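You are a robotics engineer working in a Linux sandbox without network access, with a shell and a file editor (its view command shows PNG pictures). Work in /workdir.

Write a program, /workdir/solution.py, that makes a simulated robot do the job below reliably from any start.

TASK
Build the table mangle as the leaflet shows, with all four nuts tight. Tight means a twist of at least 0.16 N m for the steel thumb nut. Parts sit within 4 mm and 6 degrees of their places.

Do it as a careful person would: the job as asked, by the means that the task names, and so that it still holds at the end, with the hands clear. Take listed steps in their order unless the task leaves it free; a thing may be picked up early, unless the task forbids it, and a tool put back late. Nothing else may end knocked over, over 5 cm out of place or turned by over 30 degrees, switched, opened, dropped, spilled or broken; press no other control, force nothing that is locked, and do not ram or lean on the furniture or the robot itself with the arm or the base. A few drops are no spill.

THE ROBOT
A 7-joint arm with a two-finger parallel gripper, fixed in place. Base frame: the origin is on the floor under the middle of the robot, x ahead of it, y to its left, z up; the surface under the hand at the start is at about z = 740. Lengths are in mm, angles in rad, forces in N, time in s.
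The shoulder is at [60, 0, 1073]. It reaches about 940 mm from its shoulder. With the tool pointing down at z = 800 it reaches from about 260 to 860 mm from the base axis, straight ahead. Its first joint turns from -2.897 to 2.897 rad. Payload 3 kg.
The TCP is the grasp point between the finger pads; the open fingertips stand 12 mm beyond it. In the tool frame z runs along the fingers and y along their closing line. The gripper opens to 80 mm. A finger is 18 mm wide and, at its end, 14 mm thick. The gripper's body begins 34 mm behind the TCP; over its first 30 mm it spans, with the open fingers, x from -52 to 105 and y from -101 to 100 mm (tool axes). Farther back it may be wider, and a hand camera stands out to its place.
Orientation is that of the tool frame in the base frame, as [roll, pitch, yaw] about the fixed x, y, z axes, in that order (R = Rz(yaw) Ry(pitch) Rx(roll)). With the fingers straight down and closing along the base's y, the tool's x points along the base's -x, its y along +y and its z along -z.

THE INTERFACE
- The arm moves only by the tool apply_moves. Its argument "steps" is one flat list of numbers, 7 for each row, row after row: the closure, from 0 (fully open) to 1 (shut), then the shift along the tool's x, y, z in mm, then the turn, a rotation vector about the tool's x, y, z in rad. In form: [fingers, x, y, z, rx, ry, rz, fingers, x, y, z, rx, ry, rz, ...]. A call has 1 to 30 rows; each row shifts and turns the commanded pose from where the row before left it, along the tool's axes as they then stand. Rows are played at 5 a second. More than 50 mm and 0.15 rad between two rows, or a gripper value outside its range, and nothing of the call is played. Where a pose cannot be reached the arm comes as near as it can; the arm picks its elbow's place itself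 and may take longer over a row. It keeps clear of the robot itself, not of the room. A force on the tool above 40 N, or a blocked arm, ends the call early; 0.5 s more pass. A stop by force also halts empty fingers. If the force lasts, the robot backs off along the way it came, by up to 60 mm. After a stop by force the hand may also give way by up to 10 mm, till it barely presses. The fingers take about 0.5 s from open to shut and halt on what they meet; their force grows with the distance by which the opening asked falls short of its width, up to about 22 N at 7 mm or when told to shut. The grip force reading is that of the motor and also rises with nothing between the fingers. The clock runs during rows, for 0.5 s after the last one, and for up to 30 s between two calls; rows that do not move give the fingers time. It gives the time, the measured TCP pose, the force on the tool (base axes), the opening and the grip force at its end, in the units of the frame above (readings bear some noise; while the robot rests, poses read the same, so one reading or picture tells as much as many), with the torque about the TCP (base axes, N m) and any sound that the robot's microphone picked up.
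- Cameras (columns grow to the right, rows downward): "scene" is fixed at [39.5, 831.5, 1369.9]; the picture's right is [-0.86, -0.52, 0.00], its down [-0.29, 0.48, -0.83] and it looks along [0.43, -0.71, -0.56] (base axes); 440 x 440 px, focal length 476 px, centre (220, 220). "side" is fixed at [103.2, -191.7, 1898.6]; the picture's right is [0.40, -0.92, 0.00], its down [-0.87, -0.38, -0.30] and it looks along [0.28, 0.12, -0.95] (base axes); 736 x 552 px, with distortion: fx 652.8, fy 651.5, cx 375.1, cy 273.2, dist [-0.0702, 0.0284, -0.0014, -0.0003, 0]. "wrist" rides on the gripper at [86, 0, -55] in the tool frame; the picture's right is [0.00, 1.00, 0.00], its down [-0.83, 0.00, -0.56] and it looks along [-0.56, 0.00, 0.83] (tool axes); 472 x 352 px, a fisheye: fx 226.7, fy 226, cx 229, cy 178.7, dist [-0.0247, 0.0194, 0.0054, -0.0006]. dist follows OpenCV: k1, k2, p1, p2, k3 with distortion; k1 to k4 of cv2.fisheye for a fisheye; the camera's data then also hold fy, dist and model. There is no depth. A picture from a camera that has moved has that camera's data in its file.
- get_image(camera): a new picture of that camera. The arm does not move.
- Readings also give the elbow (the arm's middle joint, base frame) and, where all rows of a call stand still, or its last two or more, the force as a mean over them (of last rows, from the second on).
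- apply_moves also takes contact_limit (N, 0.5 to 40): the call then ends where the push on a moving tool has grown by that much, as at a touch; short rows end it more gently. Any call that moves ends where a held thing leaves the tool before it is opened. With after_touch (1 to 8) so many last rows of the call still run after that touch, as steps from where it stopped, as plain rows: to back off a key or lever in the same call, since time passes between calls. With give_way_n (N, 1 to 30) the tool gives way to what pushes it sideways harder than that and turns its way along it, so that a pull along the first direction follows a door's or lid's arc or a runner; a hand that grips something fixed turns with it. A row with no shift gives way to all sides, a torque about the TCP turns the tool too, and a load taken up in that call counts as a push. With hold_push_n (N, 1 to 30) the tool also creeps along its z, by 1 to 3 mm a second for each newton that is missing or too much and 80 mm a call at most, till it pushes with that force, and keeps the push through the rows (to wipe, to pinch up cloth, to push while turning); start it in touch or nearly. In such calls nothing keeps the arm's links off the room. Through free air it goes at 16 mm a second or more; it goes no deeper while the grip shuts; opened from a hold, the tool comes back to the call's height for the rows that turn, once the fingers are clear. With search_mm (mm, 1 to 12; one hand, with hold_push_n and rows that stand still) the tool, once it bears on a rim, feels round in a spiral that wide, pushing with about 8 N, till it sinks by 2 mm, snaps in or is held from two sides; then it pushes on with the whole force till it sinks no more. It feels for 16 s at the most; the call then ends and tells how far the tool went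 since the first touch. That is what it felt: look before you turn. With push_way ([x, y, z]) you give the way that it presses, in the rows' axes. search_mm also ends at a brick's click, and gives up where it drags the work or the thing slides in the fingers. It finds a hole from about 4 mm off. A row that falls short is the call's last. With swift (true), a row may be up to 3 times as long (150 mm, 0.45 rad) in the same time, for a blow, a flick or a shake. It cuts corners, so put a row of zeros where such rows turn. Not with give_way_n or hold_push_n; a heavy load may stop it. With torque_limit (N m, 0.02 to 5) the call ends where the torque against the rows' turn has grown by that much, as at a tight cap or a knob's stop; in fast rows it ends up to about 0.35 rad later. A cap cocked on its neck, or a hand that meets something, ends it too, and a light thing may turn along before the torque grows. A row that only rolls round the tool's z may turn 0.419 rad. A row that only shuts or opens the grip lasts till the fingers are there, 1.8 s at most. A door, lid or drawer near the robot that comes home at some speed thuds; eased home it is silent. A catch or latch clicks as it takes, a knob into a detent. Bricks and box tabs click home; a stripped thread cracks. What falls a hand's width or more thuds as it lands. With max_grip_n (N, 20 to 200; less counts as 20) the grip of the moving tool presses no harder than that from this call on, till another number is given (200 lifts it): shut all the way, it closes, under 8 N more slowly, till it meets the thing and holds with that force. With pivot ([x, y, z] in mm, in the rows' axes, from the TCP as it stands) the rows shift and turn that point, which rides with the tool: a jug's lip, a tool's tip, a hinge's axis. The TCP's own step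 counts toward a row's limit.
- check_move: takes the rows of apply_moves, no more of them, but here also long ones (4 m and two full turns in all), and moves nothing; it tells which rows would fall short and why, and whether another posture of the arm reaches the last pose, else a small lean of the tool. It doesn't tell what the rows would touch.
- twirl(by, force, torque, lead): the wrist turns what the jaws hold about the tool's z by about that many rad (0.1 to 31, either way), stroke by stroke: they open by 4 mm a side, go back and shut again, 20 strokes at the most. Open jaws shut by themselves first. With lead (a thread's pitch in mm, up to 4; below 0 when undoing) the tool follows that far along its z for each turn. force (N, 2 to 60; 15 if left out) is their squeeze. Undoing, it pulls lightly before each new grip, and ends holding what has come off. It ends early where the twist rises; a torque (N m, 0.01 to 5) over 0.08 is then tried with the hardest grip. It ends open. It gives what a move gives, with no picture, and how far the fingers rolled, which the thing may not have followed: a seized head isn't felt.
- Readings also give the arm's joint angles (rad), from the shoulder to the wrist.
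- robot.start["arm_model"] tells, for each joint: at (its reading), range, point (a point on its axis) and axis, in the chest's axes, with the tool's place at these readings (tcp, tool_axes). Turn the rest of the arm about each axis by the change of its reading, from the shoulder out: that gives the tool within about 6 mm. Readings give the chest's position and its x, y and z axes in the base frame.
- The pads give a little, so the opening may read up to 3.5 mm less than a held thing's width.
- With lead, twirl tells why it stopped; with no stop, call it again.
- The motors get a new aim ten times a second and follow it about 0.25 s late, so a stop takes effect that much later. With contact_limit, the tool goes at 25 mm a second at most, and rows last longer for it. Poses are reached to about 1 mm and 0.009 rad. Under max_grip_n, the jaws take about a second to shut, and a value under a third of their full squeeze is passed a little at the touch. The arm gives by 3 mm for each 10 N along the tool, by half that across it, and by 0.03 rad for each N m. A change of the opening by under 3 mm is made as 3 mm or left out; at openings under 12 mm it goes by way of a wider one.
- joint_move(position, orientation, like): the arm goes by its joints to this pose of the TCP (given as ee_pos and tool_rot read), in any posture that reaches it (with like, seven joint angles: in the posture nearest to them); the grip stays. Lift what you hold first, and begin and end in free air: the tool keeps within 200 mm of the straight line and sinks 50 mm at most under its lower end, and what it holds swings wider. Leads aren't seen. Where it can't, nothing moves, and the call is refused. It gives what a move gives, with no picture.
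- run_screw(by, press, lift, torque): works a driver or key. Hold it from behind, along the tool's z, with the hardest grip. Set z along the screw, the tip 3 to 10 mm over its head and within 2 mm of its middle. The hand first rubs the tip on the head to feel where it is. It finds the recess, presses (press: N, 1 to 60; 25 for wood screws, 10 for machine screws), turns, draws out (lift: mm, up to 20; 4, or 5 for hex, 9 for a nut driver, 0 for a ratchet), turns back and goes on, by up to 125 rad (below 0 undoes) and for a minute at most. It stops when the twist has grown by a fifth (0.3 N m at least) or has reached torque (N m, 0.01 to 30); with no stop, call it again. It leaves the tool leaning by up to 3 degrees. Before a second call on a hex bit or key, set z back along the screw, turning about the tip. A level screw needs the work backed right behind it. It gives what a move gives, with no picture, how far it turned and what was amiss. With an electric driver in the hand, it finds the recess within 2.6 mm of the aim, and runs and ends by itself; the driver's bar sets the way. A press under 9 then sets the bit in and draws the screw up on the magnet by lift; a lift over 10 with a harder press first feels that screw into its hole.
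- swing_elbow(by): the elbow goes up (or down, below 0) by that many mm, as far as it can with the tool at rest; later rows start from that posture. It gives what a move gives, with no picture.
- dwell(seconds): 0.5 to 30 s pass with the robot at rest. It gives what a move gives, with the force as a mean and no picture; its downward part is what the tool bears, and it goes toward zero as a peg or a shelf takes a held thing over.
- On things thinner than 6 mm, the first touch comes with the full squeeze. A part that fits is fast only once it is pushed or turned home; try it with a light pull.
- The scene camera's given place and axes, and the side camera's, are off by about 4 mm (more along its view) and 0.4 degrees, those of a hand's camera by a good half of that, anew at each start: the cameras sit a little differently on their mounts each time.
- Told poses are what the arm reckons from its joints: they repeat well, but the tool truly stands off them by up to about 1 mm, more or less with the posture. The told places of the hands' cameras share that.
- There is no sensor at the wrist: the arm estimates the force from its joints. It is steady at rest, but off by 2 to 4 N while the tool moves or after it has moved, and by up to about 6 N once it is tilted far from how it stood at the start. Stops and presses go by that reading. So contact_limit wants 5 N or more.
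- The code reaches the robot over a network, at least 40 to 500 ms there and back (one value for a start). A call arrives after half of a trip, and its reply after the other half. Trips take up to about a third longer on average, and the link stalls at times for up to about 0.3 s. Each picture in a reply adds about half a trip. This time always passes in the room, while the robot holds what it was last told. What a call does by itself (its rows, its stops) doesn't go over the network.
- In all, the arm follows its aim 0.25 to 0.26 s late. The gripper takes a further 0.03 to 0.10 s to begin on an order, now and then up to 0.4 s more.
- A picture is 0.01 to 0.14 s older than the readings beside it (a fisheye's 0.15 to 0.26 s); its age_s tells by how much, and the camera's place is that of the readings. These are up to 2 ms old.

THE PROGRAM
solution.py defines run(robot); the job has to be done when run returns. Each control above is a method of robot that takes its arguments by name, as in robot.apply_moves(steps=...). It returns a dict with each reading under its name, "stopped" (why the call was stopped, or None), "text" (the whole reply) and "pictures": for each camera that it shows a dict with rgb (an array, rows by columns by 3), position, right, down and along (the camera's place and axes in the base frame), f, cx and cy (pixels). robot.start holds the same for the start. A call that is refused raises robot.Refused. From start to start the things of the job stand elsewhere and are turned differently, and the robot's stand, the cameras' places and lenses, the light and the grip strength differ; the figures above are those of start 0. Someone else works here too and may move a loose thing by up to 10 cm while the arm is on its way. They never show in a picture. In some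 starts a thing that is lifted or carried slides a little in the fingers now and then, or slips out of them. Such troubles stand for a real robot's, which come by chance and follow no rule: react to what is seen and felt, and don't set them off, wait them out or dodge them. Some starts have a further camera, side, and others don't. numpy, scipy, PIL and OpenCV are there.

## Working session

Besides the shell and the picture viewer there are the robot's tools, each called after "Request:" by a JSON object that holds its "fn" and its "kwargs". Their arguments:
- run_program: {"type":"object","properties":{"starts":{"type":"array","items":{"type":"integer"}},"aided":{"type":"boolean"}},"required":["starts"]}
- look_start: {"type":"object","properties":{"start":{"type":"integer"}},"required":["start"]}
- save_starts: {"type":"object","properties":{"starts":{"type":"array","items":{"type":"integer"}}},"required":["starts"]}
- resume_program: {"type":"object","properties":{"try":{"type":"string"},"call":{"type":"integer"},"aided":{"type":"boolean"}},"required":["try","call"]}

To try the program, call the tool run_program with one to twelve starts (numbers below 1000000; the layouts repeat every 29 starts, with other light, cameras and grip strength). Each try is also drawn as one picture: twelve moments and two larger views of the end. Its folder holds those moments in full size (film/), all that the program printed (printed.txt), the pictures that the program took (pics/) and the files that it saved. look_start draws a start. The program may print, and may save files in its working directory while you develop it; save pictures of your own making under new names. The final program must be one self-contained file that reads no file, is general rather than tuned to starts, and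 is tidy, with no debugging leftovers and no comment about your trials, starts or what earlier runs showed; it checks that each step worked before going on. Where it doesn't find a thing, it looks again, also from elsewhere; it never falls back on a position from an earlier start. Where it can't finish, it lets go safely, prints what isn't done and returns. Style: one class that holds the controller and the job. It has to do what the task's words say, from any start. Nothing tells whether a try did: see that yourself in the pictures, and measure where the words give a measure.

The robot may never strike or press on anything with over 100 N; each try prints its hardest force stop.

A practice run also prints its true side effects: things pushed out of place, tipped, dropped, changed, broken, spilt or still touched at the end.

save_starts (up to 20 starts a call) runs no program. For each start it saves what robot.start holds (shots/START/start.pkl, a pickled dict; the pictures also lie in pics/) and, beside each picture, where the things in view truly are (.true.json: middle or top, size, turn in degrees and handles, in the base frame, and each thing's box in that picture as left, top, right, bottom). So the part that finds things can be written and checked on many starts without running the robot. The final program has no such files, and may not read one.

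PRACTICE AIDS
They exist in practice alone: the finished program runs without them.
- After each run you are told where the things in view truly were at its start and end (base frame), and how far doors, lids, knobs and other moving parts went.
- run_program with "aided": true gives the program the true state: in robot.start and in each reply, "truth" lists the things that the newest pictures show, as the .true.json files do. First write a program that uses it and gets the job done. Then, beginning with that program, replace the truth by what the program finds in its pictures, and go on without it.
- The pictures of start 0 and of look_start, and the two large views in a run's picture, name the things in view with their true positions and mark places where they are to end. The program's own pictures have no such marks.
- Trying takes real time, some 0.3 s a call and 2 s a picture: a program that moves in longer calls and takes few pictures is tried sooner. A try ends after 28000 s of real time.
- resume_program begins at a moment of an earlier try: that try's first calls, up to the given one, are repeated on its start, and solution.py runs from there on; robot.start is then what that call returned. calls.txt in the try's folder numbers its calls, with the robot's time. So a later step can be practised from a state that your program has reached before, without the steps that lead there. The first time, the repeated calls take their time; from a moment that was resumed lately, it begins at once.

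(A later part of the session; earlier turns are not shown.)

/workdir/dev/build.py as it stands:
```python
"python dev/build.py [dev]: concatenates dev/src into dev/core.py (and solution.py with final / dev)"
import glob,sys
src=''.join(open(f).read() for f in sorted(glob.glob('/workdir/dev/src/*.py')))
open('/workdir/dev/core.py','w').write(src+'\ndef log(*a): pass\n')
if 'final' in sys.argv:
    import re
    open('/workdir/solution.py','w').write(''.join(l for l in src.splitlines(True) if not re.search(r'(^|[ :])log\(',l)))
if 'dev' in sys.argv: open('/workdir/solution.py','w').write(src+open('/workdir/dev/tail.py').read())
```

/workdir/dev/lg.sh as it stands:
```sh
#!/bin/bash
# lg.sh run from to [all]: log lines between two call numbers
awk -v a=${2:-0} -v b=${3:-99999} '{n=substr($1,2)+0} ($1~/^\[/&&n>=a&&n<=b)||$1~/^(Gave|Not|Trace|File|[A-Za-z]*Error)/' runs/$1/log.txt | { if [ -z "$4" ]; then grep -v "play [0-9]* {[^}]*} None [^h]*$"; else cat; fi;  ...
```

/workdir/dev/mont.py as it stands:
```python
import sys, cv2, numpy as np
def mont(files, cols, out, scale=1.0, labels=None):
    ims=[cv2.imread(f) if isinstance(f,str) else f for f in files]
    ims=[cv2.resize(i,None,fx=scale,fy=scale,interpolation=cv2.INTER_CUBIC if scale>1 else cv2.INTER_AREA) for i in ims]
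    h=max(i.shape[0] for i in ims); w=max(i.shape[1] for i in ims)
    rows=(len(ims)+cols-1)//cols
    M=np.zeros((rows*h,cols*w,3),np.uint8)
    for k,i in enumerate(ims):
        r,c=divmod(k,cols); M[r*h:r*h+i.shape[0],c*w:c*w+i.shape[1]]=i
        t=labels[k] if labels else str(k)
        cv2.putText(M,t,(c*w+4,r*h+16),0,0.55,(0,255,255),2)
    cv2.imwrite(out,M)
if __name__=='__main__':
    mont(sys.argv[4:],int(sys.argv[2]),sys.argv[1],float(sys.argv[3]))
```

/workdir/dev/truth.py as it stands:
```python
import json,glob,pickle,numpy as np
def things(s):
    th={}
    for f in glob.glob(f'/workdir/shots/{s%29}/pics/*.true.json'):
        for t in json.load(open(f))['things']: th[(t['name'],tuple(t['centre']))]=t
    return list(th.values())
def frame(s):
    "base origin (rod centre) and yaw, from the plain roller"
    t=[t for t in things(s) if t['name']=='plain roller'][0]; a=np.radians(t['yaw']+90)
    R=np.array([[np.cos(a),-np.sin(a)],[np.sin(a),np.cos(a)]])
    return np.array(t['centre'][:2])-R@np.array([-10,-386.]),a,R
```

```bash
cd /workdir; cat dev/src/a_geometry.py dev/src/b_models.py
```

```text
"""Builds the table mangle of the leaflet. Lengths are in mm, angles in rad, poses are 4x4 matrices."""
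import itertools
from contextlib import suppress
from functools import lru_cache
from types import SimpleNamespace as Record

import cv2
import numpy as np
from scipy.sparse import csgraph, csr_matrix
from scipy.spatial import ConvexHull
from scipy.spatial.transform import Rotation

TABLE = 740.0
DEG = np.pi / 180
X, Y, Z = np.eye(3)


# ---------------------------------------------------------------- poses

def unit(v):
    v = np.asarray(v, float)
    return v / (np.linalg.norm(v, axis=-1, keepdims=True) + 1e-12)


def wrap(angle):
    return (angle + np.pi) % (2 * np.pi) - np.pi


def rot(vector):
    return Rotation.from_rotvec(vector).as_matrix()


def rotvec(R):
    return Rotation.from_matrix(R).as_rotvec()


def pose(p=(0, 0, 0), R=None):
    T = np.eye(4)
    T[:3, 3] = p
    if R is not None:
        T[:3, :3] = R
    return T


def inv(T):
    return pose(-T[:3, :3].T @ T[:3, 3], T[:3, :3].T)


def moved(T, points):
    return np.asarray(points, float) @ T[:3, :3].T + T[:3, 3]


def shifted(T, by):
    return pose(T[:3, 3] + by, T[:3, :3])


def nudged(T, step):
    """T shifted and turned in its own axes."""
    return T @ pose(step[:3], rot(step[3:]))


def heading(T):
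    return np.arctan2(T[1, 0], T[0, 0])


def pointing_down(direction):
    """The orientation of a vertical tool whose x, the camera's side, has this heading."""
    return rot(Z * direction) @ np.diag([1.0, -1.0, -1.0])


def between(A, B, share):
    return pose(A[:3, 3] + share * (B[:3, 3] - A[:3, 3]), A[:3, :3] @ rot(share * rotvec(A[:3, :3].T @ B[:3, :3])))


def gap_between(A, B):
    """Distance and angle between two poses."""
    return np.linalg.norm(A[:3, 3] - B[:3, 3]), np.linalg.norm(rotvec(A[:3, :3].T @ B[:3, :3]))


# ---------------------------------------------------------------- shapes

def box(x, y, z, fillet=0.0, seen=True, turn=None):
    """A box from its three spans. An unseen solid has no edges worth looking for."""
    spans = np.array([x, y, z], float)
    return Record(centre=spans.mean(1), half=np.ptp(spans, axis=1) / 2, R=np.eye(3) if turn is None else turn,
                  round=False, fillet=fillet, seen=seen)


def drum(centre, diameter, length, axis=Z, seen=True):
    R = np.eye(3) if axis[2] else rot(np.cross(Z, axis) * np.pi / 2)
    return Record(centre=np.array(centre, float), half=np.array([diameter, diameter, length]) / 2, R=R,
                  round=True, fillet=0.0, seen=seen)


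def bundle(solids):
    return Record(centre=np.array([s.centre for s in solids]), half=np.array([s.half for s in solids]),
                  R=np.array([s.R for s in solids]), round=np.array([s.round for s in solids]))


def solids_at(solids, T):
    return Record(centre=moved(T, solids.centre), half=solids.half, R=T[:3, :3] @ solids.R, round=solids.round)


def joined(bundles):
    return Record(**{key: np.concatenate([getattr(b, key) for b in bundles]) for key in ("centre", "half", "R", "round")})


def inside(solids, points):
    local = np.abs(np.einsum("psi,sij->psj", points[:, None] - solids.centre, solids.R))
    radius = np.hypot(local[..., 0], local[..., 1])
    return ((local < solids.half).all(2) & (~solids.round | (radius < solids.half[:, 0]))).any(1)


def hidden(solids, eye, points, grow):
    """Which points the solids, grown by a margin, hide from the eye."""
    half = np.maximum(solids.half + grow, 0.1)
    start = np.einsum("si,sij->sj", eye - solids.centre, solids.R)
    ray = np.einsum("pi,sij->psj", points - eye, solids.R) + 1e-9
    low, high = (-half - start) / ray, (half - start) / ray
    enter, leave = np.minimum(low, high).max(2), np.maximum(low, high).min(2)
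    a = (ray[..., :2] ** 2).sum(2)
    middle = -(ray[..., :2] * start[:, :2]).sum(2) / a
    chord = middle ** 2 - ((start[:, :2] ** 2).sum(1) - half[:, 0] ** 2) / a
    chord = np.where(solids.round, np.sign(chord) * np.sqrt(np.abs(chord)), np.inf)
    return (np.maximum(np.maximum(enter, middle - chord), 0) < np.minimum(np.minimum(leave, middle + chord), 1)).any(1)


def ring(count):
    angle = (np.arange(count) + 0.5) * 2 * np.pi / count
    return np.c_[np.cos(angle), np.sin(angle), 0 * angle]


CORNERS = np.array(list(itertools.product((-1.0, 1.0), repeat=3)))
RIMS = np.array([out + end * Z for out in ring(16) for end in (-1, 1)])


def edge_samples(solid, spacing):
    """Rows of: point, tangent, the normals of the two faces, their widths, and the radius of the rounding."""
    half, rows = solid.half, []

    def along(length):
        count = max(2, int(2 * length / spacing)) if length > 0.1 else 0
        return ((np.arange(count) + 0.5) / max(count, 1) * 2 - 1) * length

    if solid.round:
        for end, out in itertools.product((-1, 1), ring(max(12, int(2 * np.pi * half[0] / spacing)))):
            rows.append((out * half[0] + end * half[2] * Z, np.cross(Z, out), out, end * Z, 2 * half[2], 2 * half[0], 0))
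        for side, z in itertools.product((-1, 1), along(half[2])):
            rows.append((z * Z, side * Z, 0 * Z, 0 * Z, 0, 0, half[0]))
    else:
        core, axes = half - solid.fillet, np.eye(3)
        for i, one, other in itertools.product(range(3), (-1, 1), (-1, 1)):
            j, k = (i + 1) % 3, (i + 2) % 3
            a, b = one * axes[j], other * axes[k]
            rows += [(s * axes[i] + a * core[j] + b * core[k], axes[i], a, b, 2 * half[k], 2 * half[j], solid.fillet)
                     for s in along(core[i])]
    return [np.r_[solid.centre + solid.R @ p, solid.R @ t, solid.R @ a, solid.R @ b, rest] for p, t, a, b, *rest in rows]


def make_shape(solids, holes=(), spacing=3.0, **facts):
    """Solids with their visible edges. A hole is (x, y, bottom, top, diameter) and runs along z."""
    whole = bundle(solids)
    rows = np.array([row for s in solids if s.seen for row in edge_samples(s, spacing)]).reshape(-1, 15)
    point, a, b, radius = rows[:, :3], rows[:, 6:9], rows[:, 9:12], rows[:, 14:]
    corner = point + radius * (a + b)
    buried = np.any([inside(whole, corner + 0.3 * way) for way in (a + b, a - b, b - a)], axis=0)
    rows = list(rows[~buried | ~a.any(1)])
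    for (x, y, bottom, top, diameter), out in itertools.product(holes, ring(16)):
        for z, face in ((bottom, -Z), (top, Z)):
            rows.append(np.r_[(x, y, z) + out * diameter / 2, np.cross(Z, out), face, face, 99, 99, 0])
    hull = np.concatenate([s.centre + ((RIMS if s.round else CORNERS) * s.half) @ s.R.T for s in solids])
    return Record(solids=whole, edges=np.array(rows), hull=hull, **facts)


def separation(a, b):
    """A lower bound on the distance between boxes, pair by pair; a and b are (centre, half, R)."""
    R = np.swapaxes(a[2], -1, -2) @ b[2]
    t = np.einsum("ni,nij->nj", b[0] - a[0], a[2])
    size, ha, hb = np.abs(R), a[1], b[1]
    faces_a = np.abs(t) - ha - np.einsum("nij,nj->ni", size, hb)
    faces_b = np.abs(np.einsum("ni,nij->nj", t, R)) - hb - np.einsum("nij,ni->nj", size, ha)
    one, two = [1, 2, 0], [2, 0, 1]
    across = (np.abs(t[:, two, None] * R[:, one] - t[:, one, None] * R[:, two])
              - ha[:, one, None] * size[:, two] - ha[:, two, None] * size[:, one]
              - hb[:, None, one] * size[:, :, two] - hb[:, None, two] * size[:, :, one])
    length = np.sqrt(np.maximum(1 - R ** 2, 1e-9))
    across = np.where(length > 0.05, across / length, -np.inf)
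    return np.maximum(np.maximum(faces_a.max(1), faces_b.max(1)), across.max((1, 2)))


def clearance(mover, poses, fixed, enough=30.0):
    """For each pose, how far the mover's solids stay from the fixed ones, counted up to `enough`."""
    poses = np.asarray(poses).reshape(-1, 4, 4)
    centre = np.einsum("pij,sj->psi", poses[:, :3, :3], mover.centre) + poses[:, None, :3, 3]
    R = poses[:, None, :3, :3] @ mover.R
    reach = np.einsum("psij,sj->psi", np.abs(R), mover.half)
    extent = np.einsum("fij,fj->fi", np.abs(fixed.R), fixed.half)
    p, s, f = np.nonzero((np.abs(centre[:, :, None] - fixed.centre) < reach[:, :, None] + extent + enough).all(3))
    least = np.full(len(poses), enough)
    if len(p):
        np.minimum.at(least, p, separation((centre[p, s], mover.half[s], R[p, s]), (fixed.centre[f], fixed.half[f], fixed.R[f])))
    return least


# ---------------------------------------------------------------- the kit and the hand
# A part's frame has its origin in the middle, x along its length and z up as it is built in. The base's frame has
# its origin on the table amid the four rods, with the pegs on the -x side and the crank on the -y side.

ROD_X, ROD_Y, ROD_TOP = 26.0, 110.0, 165.0
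ROD_LEDGE = 147.0  # where the thread ends and the rod grows thicker
PEG_X, PEG_Y, PEG_TOP = -55.0, 60.0, 75.0
PLATE = 12.0
SIDES = (1, -1)
RACK_HEIGHT = 44.0
NUT_PITCH, THREAD_LENGTH = 1.25, 9.5
NUT_TORQUES = (0.3, 0.3, 0.3, 0.26, 0.23)  # N m; less is asked for where the fingers slip before they get there
FINGERTIP = 12.4
LENS = pose((85.6, 0, -55.1), rot(Y * -34.25 * DEG) @ rot(Z * 90 * DEG))  # the hand's camera in the tool's frame
ROD_ROOM = 84.0  # the rods pass beside the palm till their tips are this far behind the TCP
LEAFLET, LEAFLET_LEAN = (297.0, 423.0), rot(Y * -61.6 * DEG)


def rests(*ways):
    """The poses in which a part may lie on the table, from their turns and heights."""
    return [pose((0, 0, TABLE + height), rot(np.multiply(turn, DEG))) for turn, height in ways]


def part(form, colour, half, solids, holes, lies, grip, either_way_up=True, lookalikes=()):
    """A part of the kit. `body` outlines its coloured bulk; `grip` is where the TCP holds it for building.

    `lookalikes` are the turns about its length that leave its outline as it is, but not the part."""
    body = {"collar": RIMS, "roller": RIMS[:, ::-1]}.get(form, CORNERS) * half
    if colour == "steel":  # steel flanks and rims only mirror the table
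        body = body[body[:, 2] > 0] - (form == "pan") * np.sign(body[body[:, 2] > 0]) * (2.5, 2.5, 0)
    return make_shape(solids, holes, 2.0 if form == "collar" else 3.0, form=form, colour=colour, half=np.array(half, float),
                      body=body, rests=rests(*lies), grip=np.array(grip, float), either_way_up=either_way_up,
                      lookalikes=[pose(R=rot(X * turn * DEG)) for turn in lookalikes])


def bar(colour, height, notch, grip):
    top = height / 2
    steps = [((-38, 38), top)]
    lies, lookalikes = [(0 * Z, top), (90 * X, 12)], ()
    if notch:
        steps = [((-6.5, 6.5), top - notch)]
        steps += [(side * np.array(span), z) for side in SIDES for span, z in (((6.5, 8.5), top - 2), ((8.5, 38), top))]
        lies, lookalikes = lies + [(90 * Y, 38)], (90, 180, 270) if top == 12 else (180,)
    solids = [box(span, (-12, 12), (-top, z)) for span, z in steps]
    holes = [(x, 0, -top, top, 9.2) for x in (-ROD_X, ROD_X)]
    return part("bar", colour, (38, 12, top), solids, holes, lies, Z * (grip - top), not notch, lookalikes)


def collar(colour, diameter, height, hub, bore, grip):
    radius, top = diameter / 2, height / 2
    solids = [drum((0, 0, hub / 2), diameter, height - hub)] + [drum((0, 0, hub / 2 - top), 16, hub, seen=False)] * (hub > 0)
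    return part("collar", colour, (radius, radius, top), solids, [(0, 0, -top, top, bore)],
                [(0 * Z, top), (90 * X, radius)], Z * (grip - top))


def board():
    holes = [(x, 0, -7, 7, 8.4) for x in (-PEG_Y, PEG_Y)]
    return part("board", "wood", (90, 24, 7), [box((-90, 90), (-24, 24), (-7, 7))], holes, [(0 * Z, 7)], 11.4 * Z)


def pan():
    """Of the pan, only the rim shows clear edges."""
    solids = [box((-84, 84), (-29, 29), (-9, 3), seen=False)]
    for side in SIDES:
        solids.append(box((-80, 80), (side * 28.1, side * 30), (6.75, 8.65), fillet=0.95))
        solids.append(box((side * 82.1, side * 85), (-25, 25), (6.25, 9.15), fillet=1.45))
    return part("pan", "steel", (85, 30, 9), solids, [], [(0 * Z, 9)], 5 * Z, False)


def roller(colour, on_table, *crank):
    """Held a little off its middle, a roller shows one end to the hand's camera."""
    solids = [drum((0, 0, 0), 40.1, 185.8, X), drum((0, 0, 0), 34.4, 191.8, X), drum((0, 0, 0), 11.8, 255, X), *crank]
    return part("roller", colour, (95, 20, 20), solids, [], [(0 * Z, RACK_HEIGHT), on_table], (12, 0, -2))


def base_shape():
    solids = [box((-74.6, 49.6), (-149.3, 149.3), (0, PLATE + 0.5), fillet=3)]
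    for y in SIDES:
        solids.append(box((-40, 40), (y * ROD_Y - 12, y * ROD_Y + 12), (0, 40), fillet=2))
        solids += [drum((x * ROD_X, y * ROD_Y, (40 + ROD_TOP) / 2), 7.4, ROD_TOP - 40) for x in SIDES]
        solids += [drum((PEG_X, y * PEG_Y, 37), 16, 50), drum((PEG_X, y * PEG_Y, PEG_TOP - 7), 8, 14)]
        solids += [box((x * 34 - 2, x * 34 + 2), (y * 43 - 10, y * 43 + 10), (PLATE, PLATE + 6), seen=False) for x in SIDES]
        solids.append(box((-11.5, 11.5), (y * 87, y * 98), (PLATE, PLATE + 6), seen=False))
    return make_shape(solids, spacing=5.0, form="fixture", colour="green")


def rack_shape():
    """The rollers' rack, in the frame of the crank roller lying in it."""
    solids = [box((-55, 55), (-152, 36), (-RACK_HEIGHT, 6 - RACK_HEIGHT))]
    solids += [box((x * 39, x * 53), (y - 31, y + 31), (-RACK_HEIGHT, -3), seen=False) for x in SIDES for y in (0, -110)]
    return make_shape(solids, form="fixture", colour="wood")


def leaflet_shape():
    """The leaflet on its stand, from the middle of its foot."""
    sheet = box((0, LEAFLET[0]), (-LEAFLET[1] / 2, LEAFLET[1] / 2), (-2, 0), turn=LEAFLET_LEAN)
    sheet.centre = LEAFLET_LEAN @ sheet.centre
    return make_shape([sheet, box((100, 190), (-200, 200), (0, 170), seen=False)], spacing=10.0, form="fixture", colour="paper")


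SHAPES = {
    "base": base_shape(),
    "rack": rack_shape(),
    "leaflet": leaflet_shape(),
    "crank roller": roller("cream", (-4.3 * Y, 27), drum((141, 0, 0), 75, 12, X), drum((159, 0, 0), 64, 26, X, seen=False)),
    "plain roller": roller("wood", (0 * Z, 20)),
    "feed board": board(),
    "drip pan": pan(),
    "pressure pad": bar("blue", 14, 0, 14),
    "brass bridge": bar("yellow", 10, 0, 14),
    "red buffer": collar("red", 19.6, 17.6, 0, 8.2, 16),
    "cream bearing": bar("cream", 40, 13, 26),
    "black bearing": bar("black", 24, 12, 18),
    "thumb nut": collar("steel", 25.7, 16, 5, 7.4, 14),
}


def seats(kind, height, xs=(0,), ys=(0,), turn=0):
    return [Record(kind=kind, pose=pose((x, y, height), rot(Z * turn * DEG))) for y in ys for x in xs]


RODS, ENDS = (-ROD_X, ROD_X), (ROD_Y, -ROD_Y)
STEPS = [  # the leaflet's steps, with each part's place on the base
    *seats("black bearing", 52, ys=ENDS), *seats("drip pan", 21, turn=90), *seats("crank roller", 58, turn=-90),
    *seats("cream bearing", 85, ys=ENDS), *seats("plain roller", 98, turn=90), *seats("pressure pad", 112, ys=ENDS),
    *seats("red buffer", 128, RODS, ENDS), *seats("brass bridge", 142, ys=ENDS), *seats("thumb nut", 155, RODS, ENDS),
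    *seats("feed board", 69, xs=(PEG_X,), turn=90)]


@lru_cache(maxsize=None)
def fingers(opening):
    """The two fingers in the tool's frame."""
    solids = []
    for side in SIDES:
        inner = opening / 2
        solids.append(box((-9, 9), (side * inner, side * (inner + 14)), (-12, FINGERTIP)))
        solids.append(box((-10.5, 10.5), (side * (inner + 6.5), side * (inner + 18.5)), (-27, 5), turn=rot(X * side * 20 * DEG)))
        solids.append(box((-10.5, 10.5), (side * inner, side * (inner + 26)), (-34, -22)))
    return bundle(solids)


PALM = bundle([box((-17, 17), (-104, 100), (-60, -34)), box((-20, 20), (-104, 104), (-125, -60))])
WRIST = bundle([box((-54, -29), (-16, 16), (-78, -42)), box((-44, 44), (-90, 60), (-160, -95)), drum((0, 0, -220), 92, 120),
                box((72, 108), (-14, 14), (-82, -45)), box((20, 80), (-10, 10), (-100, -66))])


@lru_cache(maxsize=None)
def hand(opening):
    return joined([fingers(opening), PALM, WRIST])
```

```bash
cd /workdir; dev/lg.sh 024_start331 640 700 a | head -80; cat dev/dbg.py
```

```text
[640] play 5 L10 None [376.4 56.6 758.6] [-0.1 0.2 0. ] 61.9 [0.5, -0.3, 0.8]
[641] play 3 {'max_grip_n': 200} None [376.5 56.3 758.5] [-0. -0.1 -0.1] 47.4 [1.0, 0.3, -1.5]
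[642] play 5 {} None [376.7 56.3 788.2] [0.2 -0.1 -0.4] 47.4 [-1.3, 0.9, -2.9]
[644] play 15 {} None [488.4 98.3 944.2] [0.2 -0.5 -0.8] 47.4 [-1.0, -0.6, -0.8]
[645] hold 0.79 n127 [-0.2 0.1 -0. ] [0. -0.1 0.2]
[645] slid 0.79 n127 [-0.2 0.1 0. ] [0. -0.1 0.2]
[645] base 0.73 n5 [-0.4 0. 0. ]
[646] play 30 L12 None [473.9 97.9 844.3] [-0.5 -0.7 -1. ] 47.4 [-0.5, 1.9, 0.9]
[647] play 2 L12 None [476.3 97.8 841. ] [-0.2 -0.8 -0.2] 47.4 [-1.1, 0.7, -1.1]
[648] hold 0.87 n127 [0. -0.1 -0.2] [0. 0.1 -0. ]
[648] slid 0.87 n127 [0. -0.1 -0.2] [0. 0.1 -0. ]
[649] play 2 {} None [477.7 98.2 838. ] [0.1 -0.4 -0.1] 47.4 [0.2, 0.3, -0.6]
[650] play 15 L12 None [483.1 97.9 827.3] [0.8 -0.7 0.5] 47.4 [3.2, 1.3, 0.7]
[651] play 3 {} None [481.9 98.1 827.5] [-0.4 -0.5 0.7] 52.4 [1.2, -1.5, 0.8]
[652] play 19 {} out of reach, approached as far as the arm can [467.8 96.9 855.6] [1.9 -1.7 -37.2] 52.4 [0.9, -1.3, -0.6]
[652] setback in install
[653] play 4 {} out of reach, approached as far as the arm can [466.2 97.1 864. ] [-1.6 0.2 -21.6] 52.4 [0.2, -0.7, -0.5]
[654] play 3 {} None [466.2 97.2 864. ] [0. 0.1 0. ] 80.0 [0.1, -0.6, -0.6]
[655] would fall short
[656] would fall short
[657] would fall short
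[658] would fall short
[659] would fall short
[660] would fall short
[660] SETBACK no way to look at the mangle
[661] play 3 {} out of reach, approached as far as the arm can [464.6 97. 871.2] [-1.6 -0.1 -12.8] 80.0 [0.7, -0.8, 0.0]
[662] play 2 {} out of reach, approached as far as the arm can [464.3 96.7 875.7] [-0.3 -0.3 -5.5] 80.0 [0.5, -0.8, -1.3]
[663] would fall short
[664] would fall short
[665] would fall short
[666] would fall short
[667] would fall short
[668] would fall short
[668] SETBACK no way to look at the mangle
[669] play 2 {} out of reach, approached as far as the arm can [464.4 96.7 880. ] [0.1 0. -5.7] 80.0 [-0.2, -0.1, -1.1]
[670] play 2 {} out of reach, approached as far as the arm can [463.1 95.6 884. ] [-1.3 -1.1 -6. ] 80.0 [0.2, 0.9, -0.6]
[671] would fall short
[672] would fall short
[673] would fall short
[674] would fall short
[675] would fall short
[676] would fall short
[676] SETBACK no way to look at the mangle
[677] play 2 {} out of reach, approached as far as the arm can [462.9 96.3 887.2] [-0.2 0.7 -6.8] 80.0 [1.1, 1.1, -1.8]
[678] play 2 {} out of reach, approached as far as the arm can [461.4 96. 891.5] [-1.5 -0.3 -5.7] 80.0 [1.4, 0.5, -2.7]
[679] would fall short
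[680] would fall short
[681] would fall short
[682] would fall short
[683] would fall short
[684] would fall short
[684] SETBACK no way to look at the mangle
[685] play 2 {} out of reach, approached as far as the arm can [461.5 95.7 895.5] [0.1 -0.3 -6. ] 80.0 [2.0, 0.8, -2.4]
[686] play 2 {} out of reach, approached as far as the arm can [460.7 95.7 899.3] [-0.8 0. -6.2] 80.0 [1.2, -0.9, -1.8]
[687] would fall short
[688] would fall short
[689] would fall short
[690] would fall short
[691] would fall short
[692] would fall short
[692] SETBACK no way to look at the mangle
[693] play 2 {} out of reach, approached as far as the arm can [459.9 94.7 902.6] [-0.8 -1. -6.7] 80.0 [1.3, 0.0, -1.0]
[694] play 2 {} out of reach, approached as far as the arm can [459.3 95.4 906.5] [-0.6 0.7 -6.1] 80.0 [1.2, -1.0, -0.5]
[695] would fall short
[696] would fall short
[697] would fall short
[698] would fall short
[699] would fall short
[700] would fall short
[700] SETBACK no way to look at the mangle
Gave up: no way to look at the mangle.
Not built in: feed board
import sys,pickle,glob,json,time; sys.path.insert(0,'/workdir/dev')
import os; os.system('python /workdir/dev/build.py')
from core import *
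import core
from mont import mont
np.set_printoptions(suppress=True, precision=2, linewidth=180)
NOM=pose((86,0,-55),np.array([[0,1,0],[-.8266,0,-.5628],[-.5628,0,.8266]]).T)
def hand_of(tool,w): return solids_at(joined([fingers(round(w)),PALM]),tool)
def wview(pic,w=80):
    v=make_view(pic); v.tool=v.told@inv(NOM); v.hand=hand_of(v.tool,w); return v
def draw(view,items,k=3,crop=None,others=None):
    im=cv2.resize(np.clip(view.rgb,0,255).astype(np.uint8)[...,::-1],None,fx=k,fy=k,interpolation=cv2.INTER_CUBIC); allp=[]
    for shape,T in items:
        s=visible_edges(shape,T,view,others)
        if not len(s.points): continue
        off,st=nearest_edges(s,1.5); allp.append(s.pixels)
        for p,o,g in zip(s.pixels,off,st):
            cv2.circle(im,tuple(np.rint(((p+.5)*k-.5)*8).astype(int)),8,(0,255,0) if g>.3 and abs(o)<.8 else (255,0,255),-1,cv2.LINE_AA,3)
    if crop and allp:
        c=(np.concatenate(allp).min(0)+np.concatenate(allp).max(0))/2; x,y=np.clip(c-crop/2,0,np.array(view.rgb.shape[1::-1])-crop).astype(int)*k
        im=im[y:y+crop*k,x:x+crop*k]
    return im
def tpose(t):
    n=t['name']; yaw=t['yaw']+(0 if n in('drip pan','feed board') else 90)
    T=pose(t['centre'],rot(Z*yaw*DEG))
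    return T@pose((-22,0,0)) if n=='crank roller' else T
def six(T): return np.r_[T[:3,3],rotvec(T[:3,:3])/DEG]
import truth as TR
def load(run):
    "views (with truth) of a recorded run"
    log=pickle.load(open(run+'/rec.pkl','rb')); V=[]; w=80
    for name,kw,r in log:
        w=r.get('gripper_width',w)
        if name=='get_image' and kw['camera']=='wrist':
            v=wview(r['pictures']['wrist'],w); v.truth=r.get('truth'); V.append(v)
    return log,V
def true_base(s):
    o,a,R=TR.frame(s); return pose((*o,740),rot(Z*a))
def dims(make,p0,items,iters=3,prior=1.0):
    "items: list of (views, T, spread, others); joint linear solve for dims with per-item pose free"
    p=np.array(p0,float)
    for it in range(iters):
        sh=make(p); alts=[make(p+0.02*e) for e in np.eye(len(p))]; H=np.eye(len(p))/prior**2; g=(p0-p)/prior**2; sc=[]
        for item in items:
            views,T,spread,others=item
            r=fit(sh,T,views,spread,others=others); T=item[1]=r.pose; sc.append(r.score); Js=[];Ks=[];os_=[];ws=[]
            for v in views:
                s=visible_edges(sh,T,v,others)
                if len(s.points)<5: continue
                off,st=nearest_edges(s,2.0); J=[]
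                for a in alts:
                    q=visible_edges(a,T,v,others)
                    i=np.linalg.norm(s.points[:,None]-q.points,axis=2).argmin(1); d=((q.pixels[i]-s.pixels)*s.normal).sum(1)/0.02
                    J.append(np.where(np.abs(d)<8,d,0))
                K=[((project(v,moved(pose(T[:3,3]+e[:3],rot(e[3:])@T[:3,:3]),s.points))-s.pixels)*s.normal).sum(1)/0.01 for e in np.diag(spread)*0.01]
                Js.append(np.array(J).T); Ks.append(np.array(K).T); os_.append(off); ws.append(s.weight*st/(1+(off/1.0)**2)**2)
            if not Js: continue
            J,K,o,w=map(np.concatenate,(Js,Ks,os_,ws)); A=np.linalg.inv(K.T*w@K+np.eye(6)); B=J.T*w@K
            H+=J.T*w@J-B@A@B.T; g+=J.T@(w*o)-B@A@(K.T@(w*o))
        p=p+np.linalg.solve(H,g); print(p,'score %.3f'%np.mean(sc))
    return p
def calibrated():
    "all survey runs, calibrated: list of (start, views, base pose, log)"
    out=[]
    for r in sorted(glob.glob('/workdir/runs/016*'))+['/workdir/runs/015_start201']:
        s=int(r.split('start')[1]); log,V=load(r); B=true_base(s)
        f=fit(SHAPES['base'],B,[v for v in V[:16] if np.linalg.norm(v.tool[:2,3]-B[:2,3])<140],(3,3,.5,0,0,.01),search=6,mount=np.eye(4))
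        for v in V: v.pose=v.told@f.mount
        out.append((s,V,f.pose,log))
    return out
def paint(v):
    im=np.zeros(v.rgb.shape,np.uint8); im[v.open]=(255,0,255)
    for n,c in [('table',(140,120,100)),('paper',(255,255,255)),('cream',(150,220,240)),('black',(50,50,50)),('yellow',(0,160,255)),('green',(0,130,0)),('blue',(255,60,0)),('red',(0,0,255))]: im[v.colours[n]]=c
    return im
def bgr(v): return np.clip(v.rgb,0,255).astype(np.uint8)[...,::-1].copy()
_REC={}
def rec(run):
    if run not in _REC: _REC[run]=pickle.load(open('/workdir/runs/%s/rec.pkl'%run,'rb'))
    return _REC[run]
def at(run,call,colours=True):
    "the view of a recorded get_image call and the job's state then"
    name,kw,r=rec(run)[call]; assert name=='get_image',name
    st=Record(**pickle.loads(r['state'])); pic=r['pictures']['wrist']; tool=camera_pose(pic)@inv(LENS)
    v=make_view(pic,solids_at(joined([fingers(round(st.opening)),PALM]),tool)); v.tool,v.pose=tool,v.told@st.mount; v.truth=r.get('truth')
    if colours and st.base is not None: sort_colours(v,st.base)
    return v,st
def after(run,call):
    "the state at the next picture"
    L=rec(run); return Record(**pickle.loads(next(r for n,k,r in L[call+1:] if n=='get_image')['state']))
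```

```bash
cd /workdir; cat dev/t42.py; dev/lg.sh 024_start333 385 410 a; echo; grep -n "40 N\|force" runs/024_start327/log.txt | grep -v "as much as was asked" | cut -c1-250 | head
```

```text
from dbg import *
run=sys.argv[1]; L=rec(run)
for i in range(int(sys.argv[2]),int(sys.argv[3])+1):
    n,k,r=L[i]
    if n=='check_move': print(i,len(k['steps'])//7,r['text'][:200].replace('\n',' | '))
    elif n!='get_image':
        T=pose(r['ee_pos'],Rotation.from_euler('xyz',r['tool_rot']).as_matrix())
        print(i,n[:5],r['ee_pos'],r['tool_rot'],np.array(r['joint angles']),'est %.0f %.2f'%(posture(T)[0][0],posture(T)[1][0]),(r['stopped'] or '')[:40],*[str(v)[:120] for kk,v in r.items() if kk.startswith('out of')])
[385] play 3 {} None [464.9 410.2 934. ] [0.2 0.4 -0.5] 80.1 [-0.3, 0.6, 1.3]
[387] play 5 {} None [454.3 305.9 974.4] [-0.6 -0.3 -0.3] 80.1 [-0.4, 0.5, 0.4]
[388] seat 0.65 first 0.65 rest 0.36 n43 [0.2 0.1 1.3] 0.1 deg match 0.7
[388] STEP 11 red buffer clock 664.1
[388] TAKE red buffer [76.1 353.4 9.2] w 19.6 34 lean 0 cost 0.0
[389] play 3 {} None [454.8 306.3 974.4] [-0.2 0.1 -0.2] 33.9 [-0.4, 0.4, 0.4]
[391] play 12 {} None [330.7 617.9 815.7] [1.1 -0.1 -0.4] 33.9 [0.2, 1.2, 0.6]
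[393] hover 1.03 0.75 [-0.1 -0.2 0. ]
[394] play 4 {} None [330.4 618. 793.9] [1. 0.2 -0.3] 33.9 [-0.9, 0.7, 0.7]
[395] play 2 {} None [329.7 618. 794.2] [0.3 0.2 0. ] 33.9 [-0.6, 0.8, 1.3]
[396] play 10 L12 None [329.5 618. 761.3] [0.1 0.2 0.1] 33.9 [0.3, 0.0, 2.1]
[397] play 5 L10 None [329.5 618.1 756.3] [0.1 0.3 0.1] 33.9 [0.1, -0.9, 0.5]
[398] play 3 {'max_grip_n': 20} row 1: the force on the tool passed its limit at 40 N [329.5 618.1 757.9] [0.1 0.3 1.7] 16.1 [0.0, -0.5, 2.1]
[398] SETBACK row 1: the force on the tool passed its limit at 40 N 
[399] play 4 {} None [329.9 618. 787.4] [0.4 -0.1 -0.5] 15.7 [-0.4, 0.9, 1.0]
[399] TAKE red buffer [75.8 353.3 9.2] w 19.6 34 lean 0 cost 0.1
[400] play 3 {} None [329.7 618.1 787.3] [0.2 0. -0.6] 33.6 [-0.5, 0.9, 1.1]
[402] play 5 {} None [329.9 617.9 816. ] [0.5 0.1 -0.2] 33.6 [1.1, 1.0, 1.1]
[404] gone red buffer [-0.9] [1.]
[404] hover -0.43 0.00 [0. 0. 0.]
[404] SETBACK the red buffer is not where it was
[405] play 2 {} None [330. 617.5 826.4] [0.2 -0.2 0. ] 33.6 [-0.1, 0.0, 0.4]
[406] play 3 {} None [329.9 617.5 826.2] [0.1 -0.2 -0.2] 80.1 [0.0, 0.0, 0.3]
[408] play 7 {} None [342.5 648.3 921.6] [-0.3 0. -0.6] 80.1 [-0.5, 0.9, 0.6]

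69:[78] play 13 {} stopped in row 4: the force on the tool passed its limit at 40 N (the readings are from after the stop); the commanded pose is now the measured one [ 462.9 -235.6  843. ] [ -0.1   0.7 -93. ] 30.5 [-1.2, 1.8, 0.8]
```

```bash
cd /workdir; python dev/t42.py 024_start331 640 662; echo; dev/lg.sh 024_start327 60 100 a; echo; dev/lg.sh 024_start333 408 450 a
```

```text
640 apply [376.9, 57.4, 758.5] [-3.14, 0.002, -3.138] [ 0.16  0.29 -0.04  2.9  -0.23 -0.04  0.35] est 257 0.17 
641 apply [377.0, 57.1, 758.4] [3.14, -0.004, -3.14] [ 0.14  0.29 -0.02  2.89 -0.23 -0.04  0.34] est 258 0.18 
642 apply [377.2, 57.1, 788.1] [3.14, -0.006, -3.14] [ 0.02  0.15  0.1   2.93 -0.19  0.07  0.31] est 248 0.17 
643 15 every row is in reach
644 apply [488.9, 99.1, 944.1] [3.138, 0.003, -1.567] [ 0.07 -0.12  0.16  2.57  0.04  0.69 -1.37] est 361 -1.35 
646 apply [474.3, 98.8, 844.4] [-2.814, -0.007, -1.567] [ 0.4   0.16 -0.35  2.67 -1.26 -0.03 -0.25] est 291 -1.64 
647 apply [476.7, 98.7, 841.1] [-2.728, -0.012, -1.564] [ 0.38  0.21 -0.32  2.52 -2.04 -0.03  0.55] est 283 -1.57 
649 apply [477.5, 99.0, 837.7] [-2.721, -0.004, -1.566] [ 0.32  0.22 -0.25  2.5  -2.14 -0.02  0.66] est 283 -1.54 
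650 apply [482.9, 98.7, 827.0] [-2.828, -0.005, -1.567] [ 0.92  0.44 -0.89  2.44 -1.88 -0.3   0.5 ] est 303 -1.59 
651 apply [481.7, 98.9, 827.2] [-2.827, -0.007, -1.567] [ 0.93  0.43 -0.89  2.44 -1.88 -0.29  0.5 ] est 302 -1.59 
652 apply [467.6, 97.7, 855.3] [-3.067, -0.005, -1.569] [ 0.58  0.43 -0.42  2.12 -2.86 -0.57  1.54] est 317 -1.29  row 10 (row 10: joint 5, 6 at its end (1 is at the shoulder); short by 4.0 mm and 0.052 rad)
653 apply [466.0, 97.9, 863.7] [-3.054, -0.003, -1.569] [ 0.6   0.41 -0.43  2.14 -2.87 -0.56  1.55] est 313 -1.29  row 2 (row 2: joint 5, 6 at its end (1 is at the shoulder); short by 12.0 mm and 0.017 rad)
654 apply [466.0, 98.0, 863.7] [-3.054, -0.003, -1.569] [ 0.6   0.41 -0.43  2.14 -2.87 -0.57  1.55] est 313 -1.29 
655 15 would fall short: row 1, 2, 5, 6, 7, 8, 9, 10, 11, 12, 13 (row 1: joint 5, 6 at its end (1 is at the shoulder); short by 16.0 mm and 0.087 rad; another posture of the arm reaches the last pose)
656 13 would fall short: row 1, 2, 3, 4, 5, 6, 7, 8, 9, 10, 11 (row 1: joint 5, 6 at its end (1 is at the shoulder); short by 16.0 mm and 0.105 rad; another posture of the arm reaches the last pose)
657 27 would fall short: row 1, 2, 3, 5, 7, 9, 10, 11, 12, 13, 14, 15, 16, 17, 18, 19, 20, 21, 22, 23, 24, 25 (row 1: joint 5, 6 at its end (1 is at the shoulder); short by 16.0 mm and 0.087 rad; another pos
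658 13 would fall short: row 1, 2, 3, 4, 5, 6, 7, 8, 9, 10, 11 (row 1: joint 5, 6 at its end (1 is at the shoulder); short by 16.0 mm and 0.105 rad; another posture of the arm reaches the last pose)
659 5 would fall short: row 1, 2, 3 (row 1: joint 5, 6 at its end (1 is at the shoulder); short by 38.0 mm and 0.035 rad; another posture of the arm reaches the last pose)
660 13 would fall short: row 1, 2, 3, 4, 5, 6, 7, 8, 9, 10, 11 (row 1: joint 5, 6 at its end (1 is at the shoulder); short by 16.0 mm and 0.105 rad; another posture of the arm reaches the last pose)
661 apply [464.4, 97.8, 870.9] [-3.049, 0.002, -1.561] [ 0.61  0.38 -0.44  2.15 -2.88 -0.57  1.54] est 310 -1.30  row 2 (row 2: joint 5, 6 at its end (1 is at the shoulder); short by 12.0 mm and 0.017 rad)
662 apply [464.1, 97.5, 875.4] [-3.037, 0.004, -1.56] [ 0.62  0.36 -0.45  2.16 -2.88 -0.56  1.54] est 307 -1.30  row 1 (row 1: joint 5, 6 at its end (1 is at the shoulder); short by 6.0 mm and 0.0 rad)

[60] play 14 {} None [487.9 -427.9 819.7] [0.8 0.2 1.3] 37.8 [-2.2, 0.1, -0.1]
[62] hover 1.22 0.88 [-0.5 -0.5 -0.1]
[63] play 4 {} None [487. -428.3 797. ] [0.5 0.3 0.7] 37.8 [-2.4, 0.7, -0.5]
[64] play 2 {} None [486.7 -428.5 797.1] [0.2 0.1 0.8] 37.8 [-1.7, 1.1, -0.2]
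[65] play 2 {} None [486.7 -428.5 797.1] [0.2 0.1 0.8] 37.8 [-1.6, 1.1, -0.2]
[66] play 10 L12 None [486.8 -428.2 763. ] [0.3 0.4 -0.3] 37.8 [-0.8, -0.1, 0.4]
[67] play 5 L10 None [487. -428.6 758.4] [0.5 0. 0.1] 37.8 [-1.5, 0.8, 1.0]
[68] play 3 {'max_grip_n': 200} None [487. -428.7 758.5] [0.5 -0.1 0.2] 23.5 [-2.1, 0.7, 0.0]
[69] play 5 {} None [486.2 -428.3 787.8] [-0.3 0.3 -0.5] 23.5 [0.1, 2.2, -0.7]
[71] play 15 {} None [462.9 -236.7 940.9] [-0.3 -0.2 -0.3] 23.5 [-0.2, 0.5, -1.2]
[72] hold 0.81 n85 [-0.4 0.1 -0.5] [-0. -0.4 0. ]
[72] slid 0.81 n85 [-0.4 0.1 -0.6] [-0. -0.5 0. ]
[72] base 0.71 n236 [0.1 0.1 -0.1]
[73] play 3 {} None [462.6 -235.8 925.8] [-0.4 0.5 0.2] 23.5 [-0.7, 0.3, 0.9]
[74] play 11 L8 None [463.1 -236.1 916. ] [0.1 0.2 -0.6] 23.5 [-0.9, 0.2, -0.7]
[74] let go at 23.41248284544747
[75] play 30 L12 None [463.2 -236. 842.3] [0.2 0.3 -0.7] 23.5 [2.2, -1.8, 0.4]
[76] play 10 L12 None [463.1 -236.1 820.9] [0.1 0.2 -0.1] 23.5 [3.1, -4.3, 2.1]
[77] play 3 {} None [463.3 -236.1 820.6] [0.3 0.2 -0.4] 30.5 [-1.2, 0.1, 0.7]
[78] play 13 {} row 4: the force on the tool passed its limit at 40 N [462.9 -235.6 843. ] [-0.1 0.7 -93. ] 30.5 [-1.2, 1.8, 0.8]
[79] play 3 {} None [462.7 -236. 843. ] [-0.2 -0.4 0. ] 79.9 [-1.0, 2.1, 0.5]
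[81] play 7 {} None [376.5 -244. 975.1] [-1.1 0.2 0.1] 79.9 [-1.1, 0.6, 0.0]
[82] seat 0.69 first 0.69 rest 0.41 n105 [0. -0. -0.6] 0.3 deg match 0.8
[82] STEP 1 black bearing clock 132.5
[82] TAKE black bearing [95.1 278.3 12. ] w 24.0 38 lean 0 cost 0.6
[83] play 3 {} None [376.5 -243.9 974.6] [-0.6 0.1 -0. ] 38.1 [-1.1, 0.6, 0.1]
[85] play 22 {} None [649.2 -185.3 817.7] [-0.4 -0.3 -0.3] 38.1 [-1.6, 1.3, -0.7]
[87] hover 1.22 0.89 [-0.5 0.6 0.1]
[88] play 4 {} None [649.5 -185.2 796.4] [0.4 -0.8 0.3] 38.1 [-1.5, -0.9, 1.0]
[89] play 2 {} None [649.1 -184.4 796.5] [-0. 0. 0.4] 38.1 [-1.1, -0.4, 0.1]
[90] play 10 L12 None [649.3 -184.2 762.6] [0.2 0.2 -0.5] 38.1 [-1.9, 1.3, 2.1]
[91] play 5 L10 None [649.4 -184.2 757.8] [0.3 0.2 -0.3] 38.1 [-1.3, 0.7, 1.1]
[92] play 3 {'max_grip_n': 200} None [649.4 -184.2 757.8] [0.3 0.2 -0.3] 23.5 [-1.1, 0.8, 1.0]
[93] play 5 {} None [649.3 -184.2 787.8] [0.2 0.2 -0.3] 23.5 [-1.1, -0.1, -0.5]
[95] play 25 {} None [307.8 -391.7 940.7] [0.2 0.3 0.1] 23.5 [-0.1, -0.4, -1.2]
[96] hold 0.83 n85 [0.1 0.1 -0.9] [-0. -0.6 0. ]
[96] slid 0.86 n84 [0.4 0.1 -1.1] [0. -0.5 -0. ]
[96] base 0.71 n206 [-0.1 -0.3 0.1]
[97] play 3 {} None [307.9 -392.9 924.9] [0.4 -0.4 0.1] 23.5 [-0.3, 0.0, -0.1]
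[98] play 11 L8 None [307.6 -392.9 915.8] [0.1 -0.4 -0. ] 23.5 [-1.2, 1.1, 1.4]
[98] let go at 24.15323998974759
[99] play 30 L12 None [308.1 -392.7 841.4] [0.6 -0.2 0.5] 23.5 [-0.1, -2.3, 1.1]
[100] play 9 L12 None [308. -392.7 821.2] [0.5 -0.2 0.2] 23.5 [0.9, -1.2, 1.0]

[408] play 7 {} None [342.5 648.3 921.6] [-0.3 0. -0.6] 80.1 [-0.5, 0.9, 0.6]
[411] play 14 {} None [298.5 630.6 922.3] [-0.5 -0.4 0.1] 80.1 [0.2, 0.4, 1.1]
[412] found red buffer 1.19 False [383.4 616.2 749.9] [0. 1. 0.]
[412] TAKE red buffer [-123. 176.8 9.3] w 19.6 34 lean 0 cost 0.2
[413] play 3 {} None [298.3 630.7 922.4] [-0.2 -0.2 0. ] 33.6 [0.3, 0.4, 1.1]
[415] play 17 {} None [312.2 352.7 814.4] [-0.8 0.3 -1.8] 33.6 [0.4, 2.1, 1.1]
[417] hover 1.06 0.79 [-0.2 0.1 -0. ]
[418] play 4 {} None [313.1 352.6 793.8] [0.3 0.1 -0.4] 33.6 [-0.1, 0.8, 0.7]
[419] play 10 L12 None [313. 352.6 761.9] [0.2 0.1 0.7] 33.6 [-0.5, 0.8, 1.7]
[420] play 5 L10 None [312.7 352.7 757.2] [-0.1 0.2 1. ] 33.6 [-0.6, 0.3, 1.8]
[421] play 3 {'max_grip_n': 20} None [312.8 352.6 756.7] [0. 0.1 0.5] 16.8 [-0.5, 0.2, 1.0]
[422] play 5 {} None [312.6 352. 786.9] [-0.2 -0.5 0.7] 16.8 [-0.4, 0.8, 0.4]
[424] play 18 {} None [584.3 217.6 939.8] [0.2 0. 0.5] 16.8 [-1.1, 0.3, 0.1]
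[425] hold 0.55 n33 [0. 0.1 -1.2] [0. 0. 0.]
[425] slid 0.57 n33 [-0. 0.1 -1.4] [0. 0. 0.]
[425] slid 0.57 n33 [-0. 0.1 -1.4] [0. 0. 0.]
[425] base 0.69 n123 [0.5 0.1 0. ]
[426] play 4 {} None [584.2 218.1 923.7] [-0.4 0.4 0.7] 16.8 [-0.6, 0.2, 1.3]
[427] play 2 {} None [584.3 218. 923.8] [-0.3 0.3 0.8] 16.8 [-0.7, 0.1, 1.3]
[428] play 2 {} None [585.3 217. 922.4] [0.7 -0.7 -0.6] 16.8 [0.2, -0.2, 1.4]
[429] play 10 L8 None [584.2 217.6 913.4] [-0.4 -0.1 -0.6] 16.8 [0.2, 0.1, 0.8]
[429] let go at 0.0
[430] play 17 L12 row 9: TOUCH [584. 218.1 901. ] [-0.6 0.4 26.8] 19.6 [0.6, -0.8, 1.3]
[431] feel row 3: it sank and bears again, or is held from two sides [-0.9 -0.7 -27. ] [-0.9, -1.0, 0.0]
[432] play 2 L12 None [583.8 217. 874.1] [0.1 0. -0.1] 19.6 [0.0, 0.4, -0.1]
[433] play 3 {} None [583.8 217. 874. ] [0.1 0. -0.2] 26.6 [-0.1, 0.4, -0.4]
[434] play 7 {} None [583.4 217.1 934. ] [-0.3 0.1 -0.2] 26.6 [0.7, 0.9, -0.4]
[435] play 3 {} None [583.4 217. 934. ] [-0.3 0. -0.2] 80.1 [0.8, 1.0, -0.4]
[437] play 5 {} None [497.9 225.4 974.4] [-0.6 -0.1 -0.3] 80.1 [0.6, -0.2, 1.3]
[438] seat 0.66 first 0.66 rest 0.39 n44 [-0.1 -0.5 0.1] 0.2 deg match 0.7
[438] STEP 12 red buffer clock 741.5
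[438] TAKE red buffer [113. 314.1 10.1] w 19.6 34 lean 46 cost 6.2
[439] play 3 {} None [498. 225.7 974.5] [-0.2 -0.1 -0.2] 33.9 [0.7, -0.2, 1.2]
[441] play 18 {} None [341.9 629.7 798.9] [-0.5 0.2 0.4] 33.9 [-0.1, -1.4, 2.0]
[443] hover 1.01 0.75 [0.4 -0. -0. ]
[444] play 4 {} None [357.8 624.9 783.9] [-0.1 -0.1 0.8] 33.9 [0.3, -0.5, 2.9]
[445] play 2 {} None [357.4 624.6 783.5] [-0.5 -0.4 0.4] 33.9 [-0.5, 0.2, 2.0]
[446] play 2 {} None [358.1 625.2 782.6] [0.2 0.2 -0.5] 33.9 [0.6, 0.0, 3.2]
[447] play 10 L12 None [380.7 617.6 760.3] [0.3 0.2 0.1] 33.9 [-0.6, -1.4, 2.4]
[448] play 5 L10 None [384. 616.7 757.7] [0.2 0.5 1. ] 33.9 [-0.8, -0.7, 2.5]
[449] play 3 {'max_grip_n': 20} None [383.9 616.8 757.9] [0.1 0.6 1.2] 15.7 [-0.7, -1.7, 4.8]
[450] play 5 {} None [362.8 623.8 777.8] [-0.6 0.6 0.2] 15.7 [0.0, -1.2, 2.5]
```

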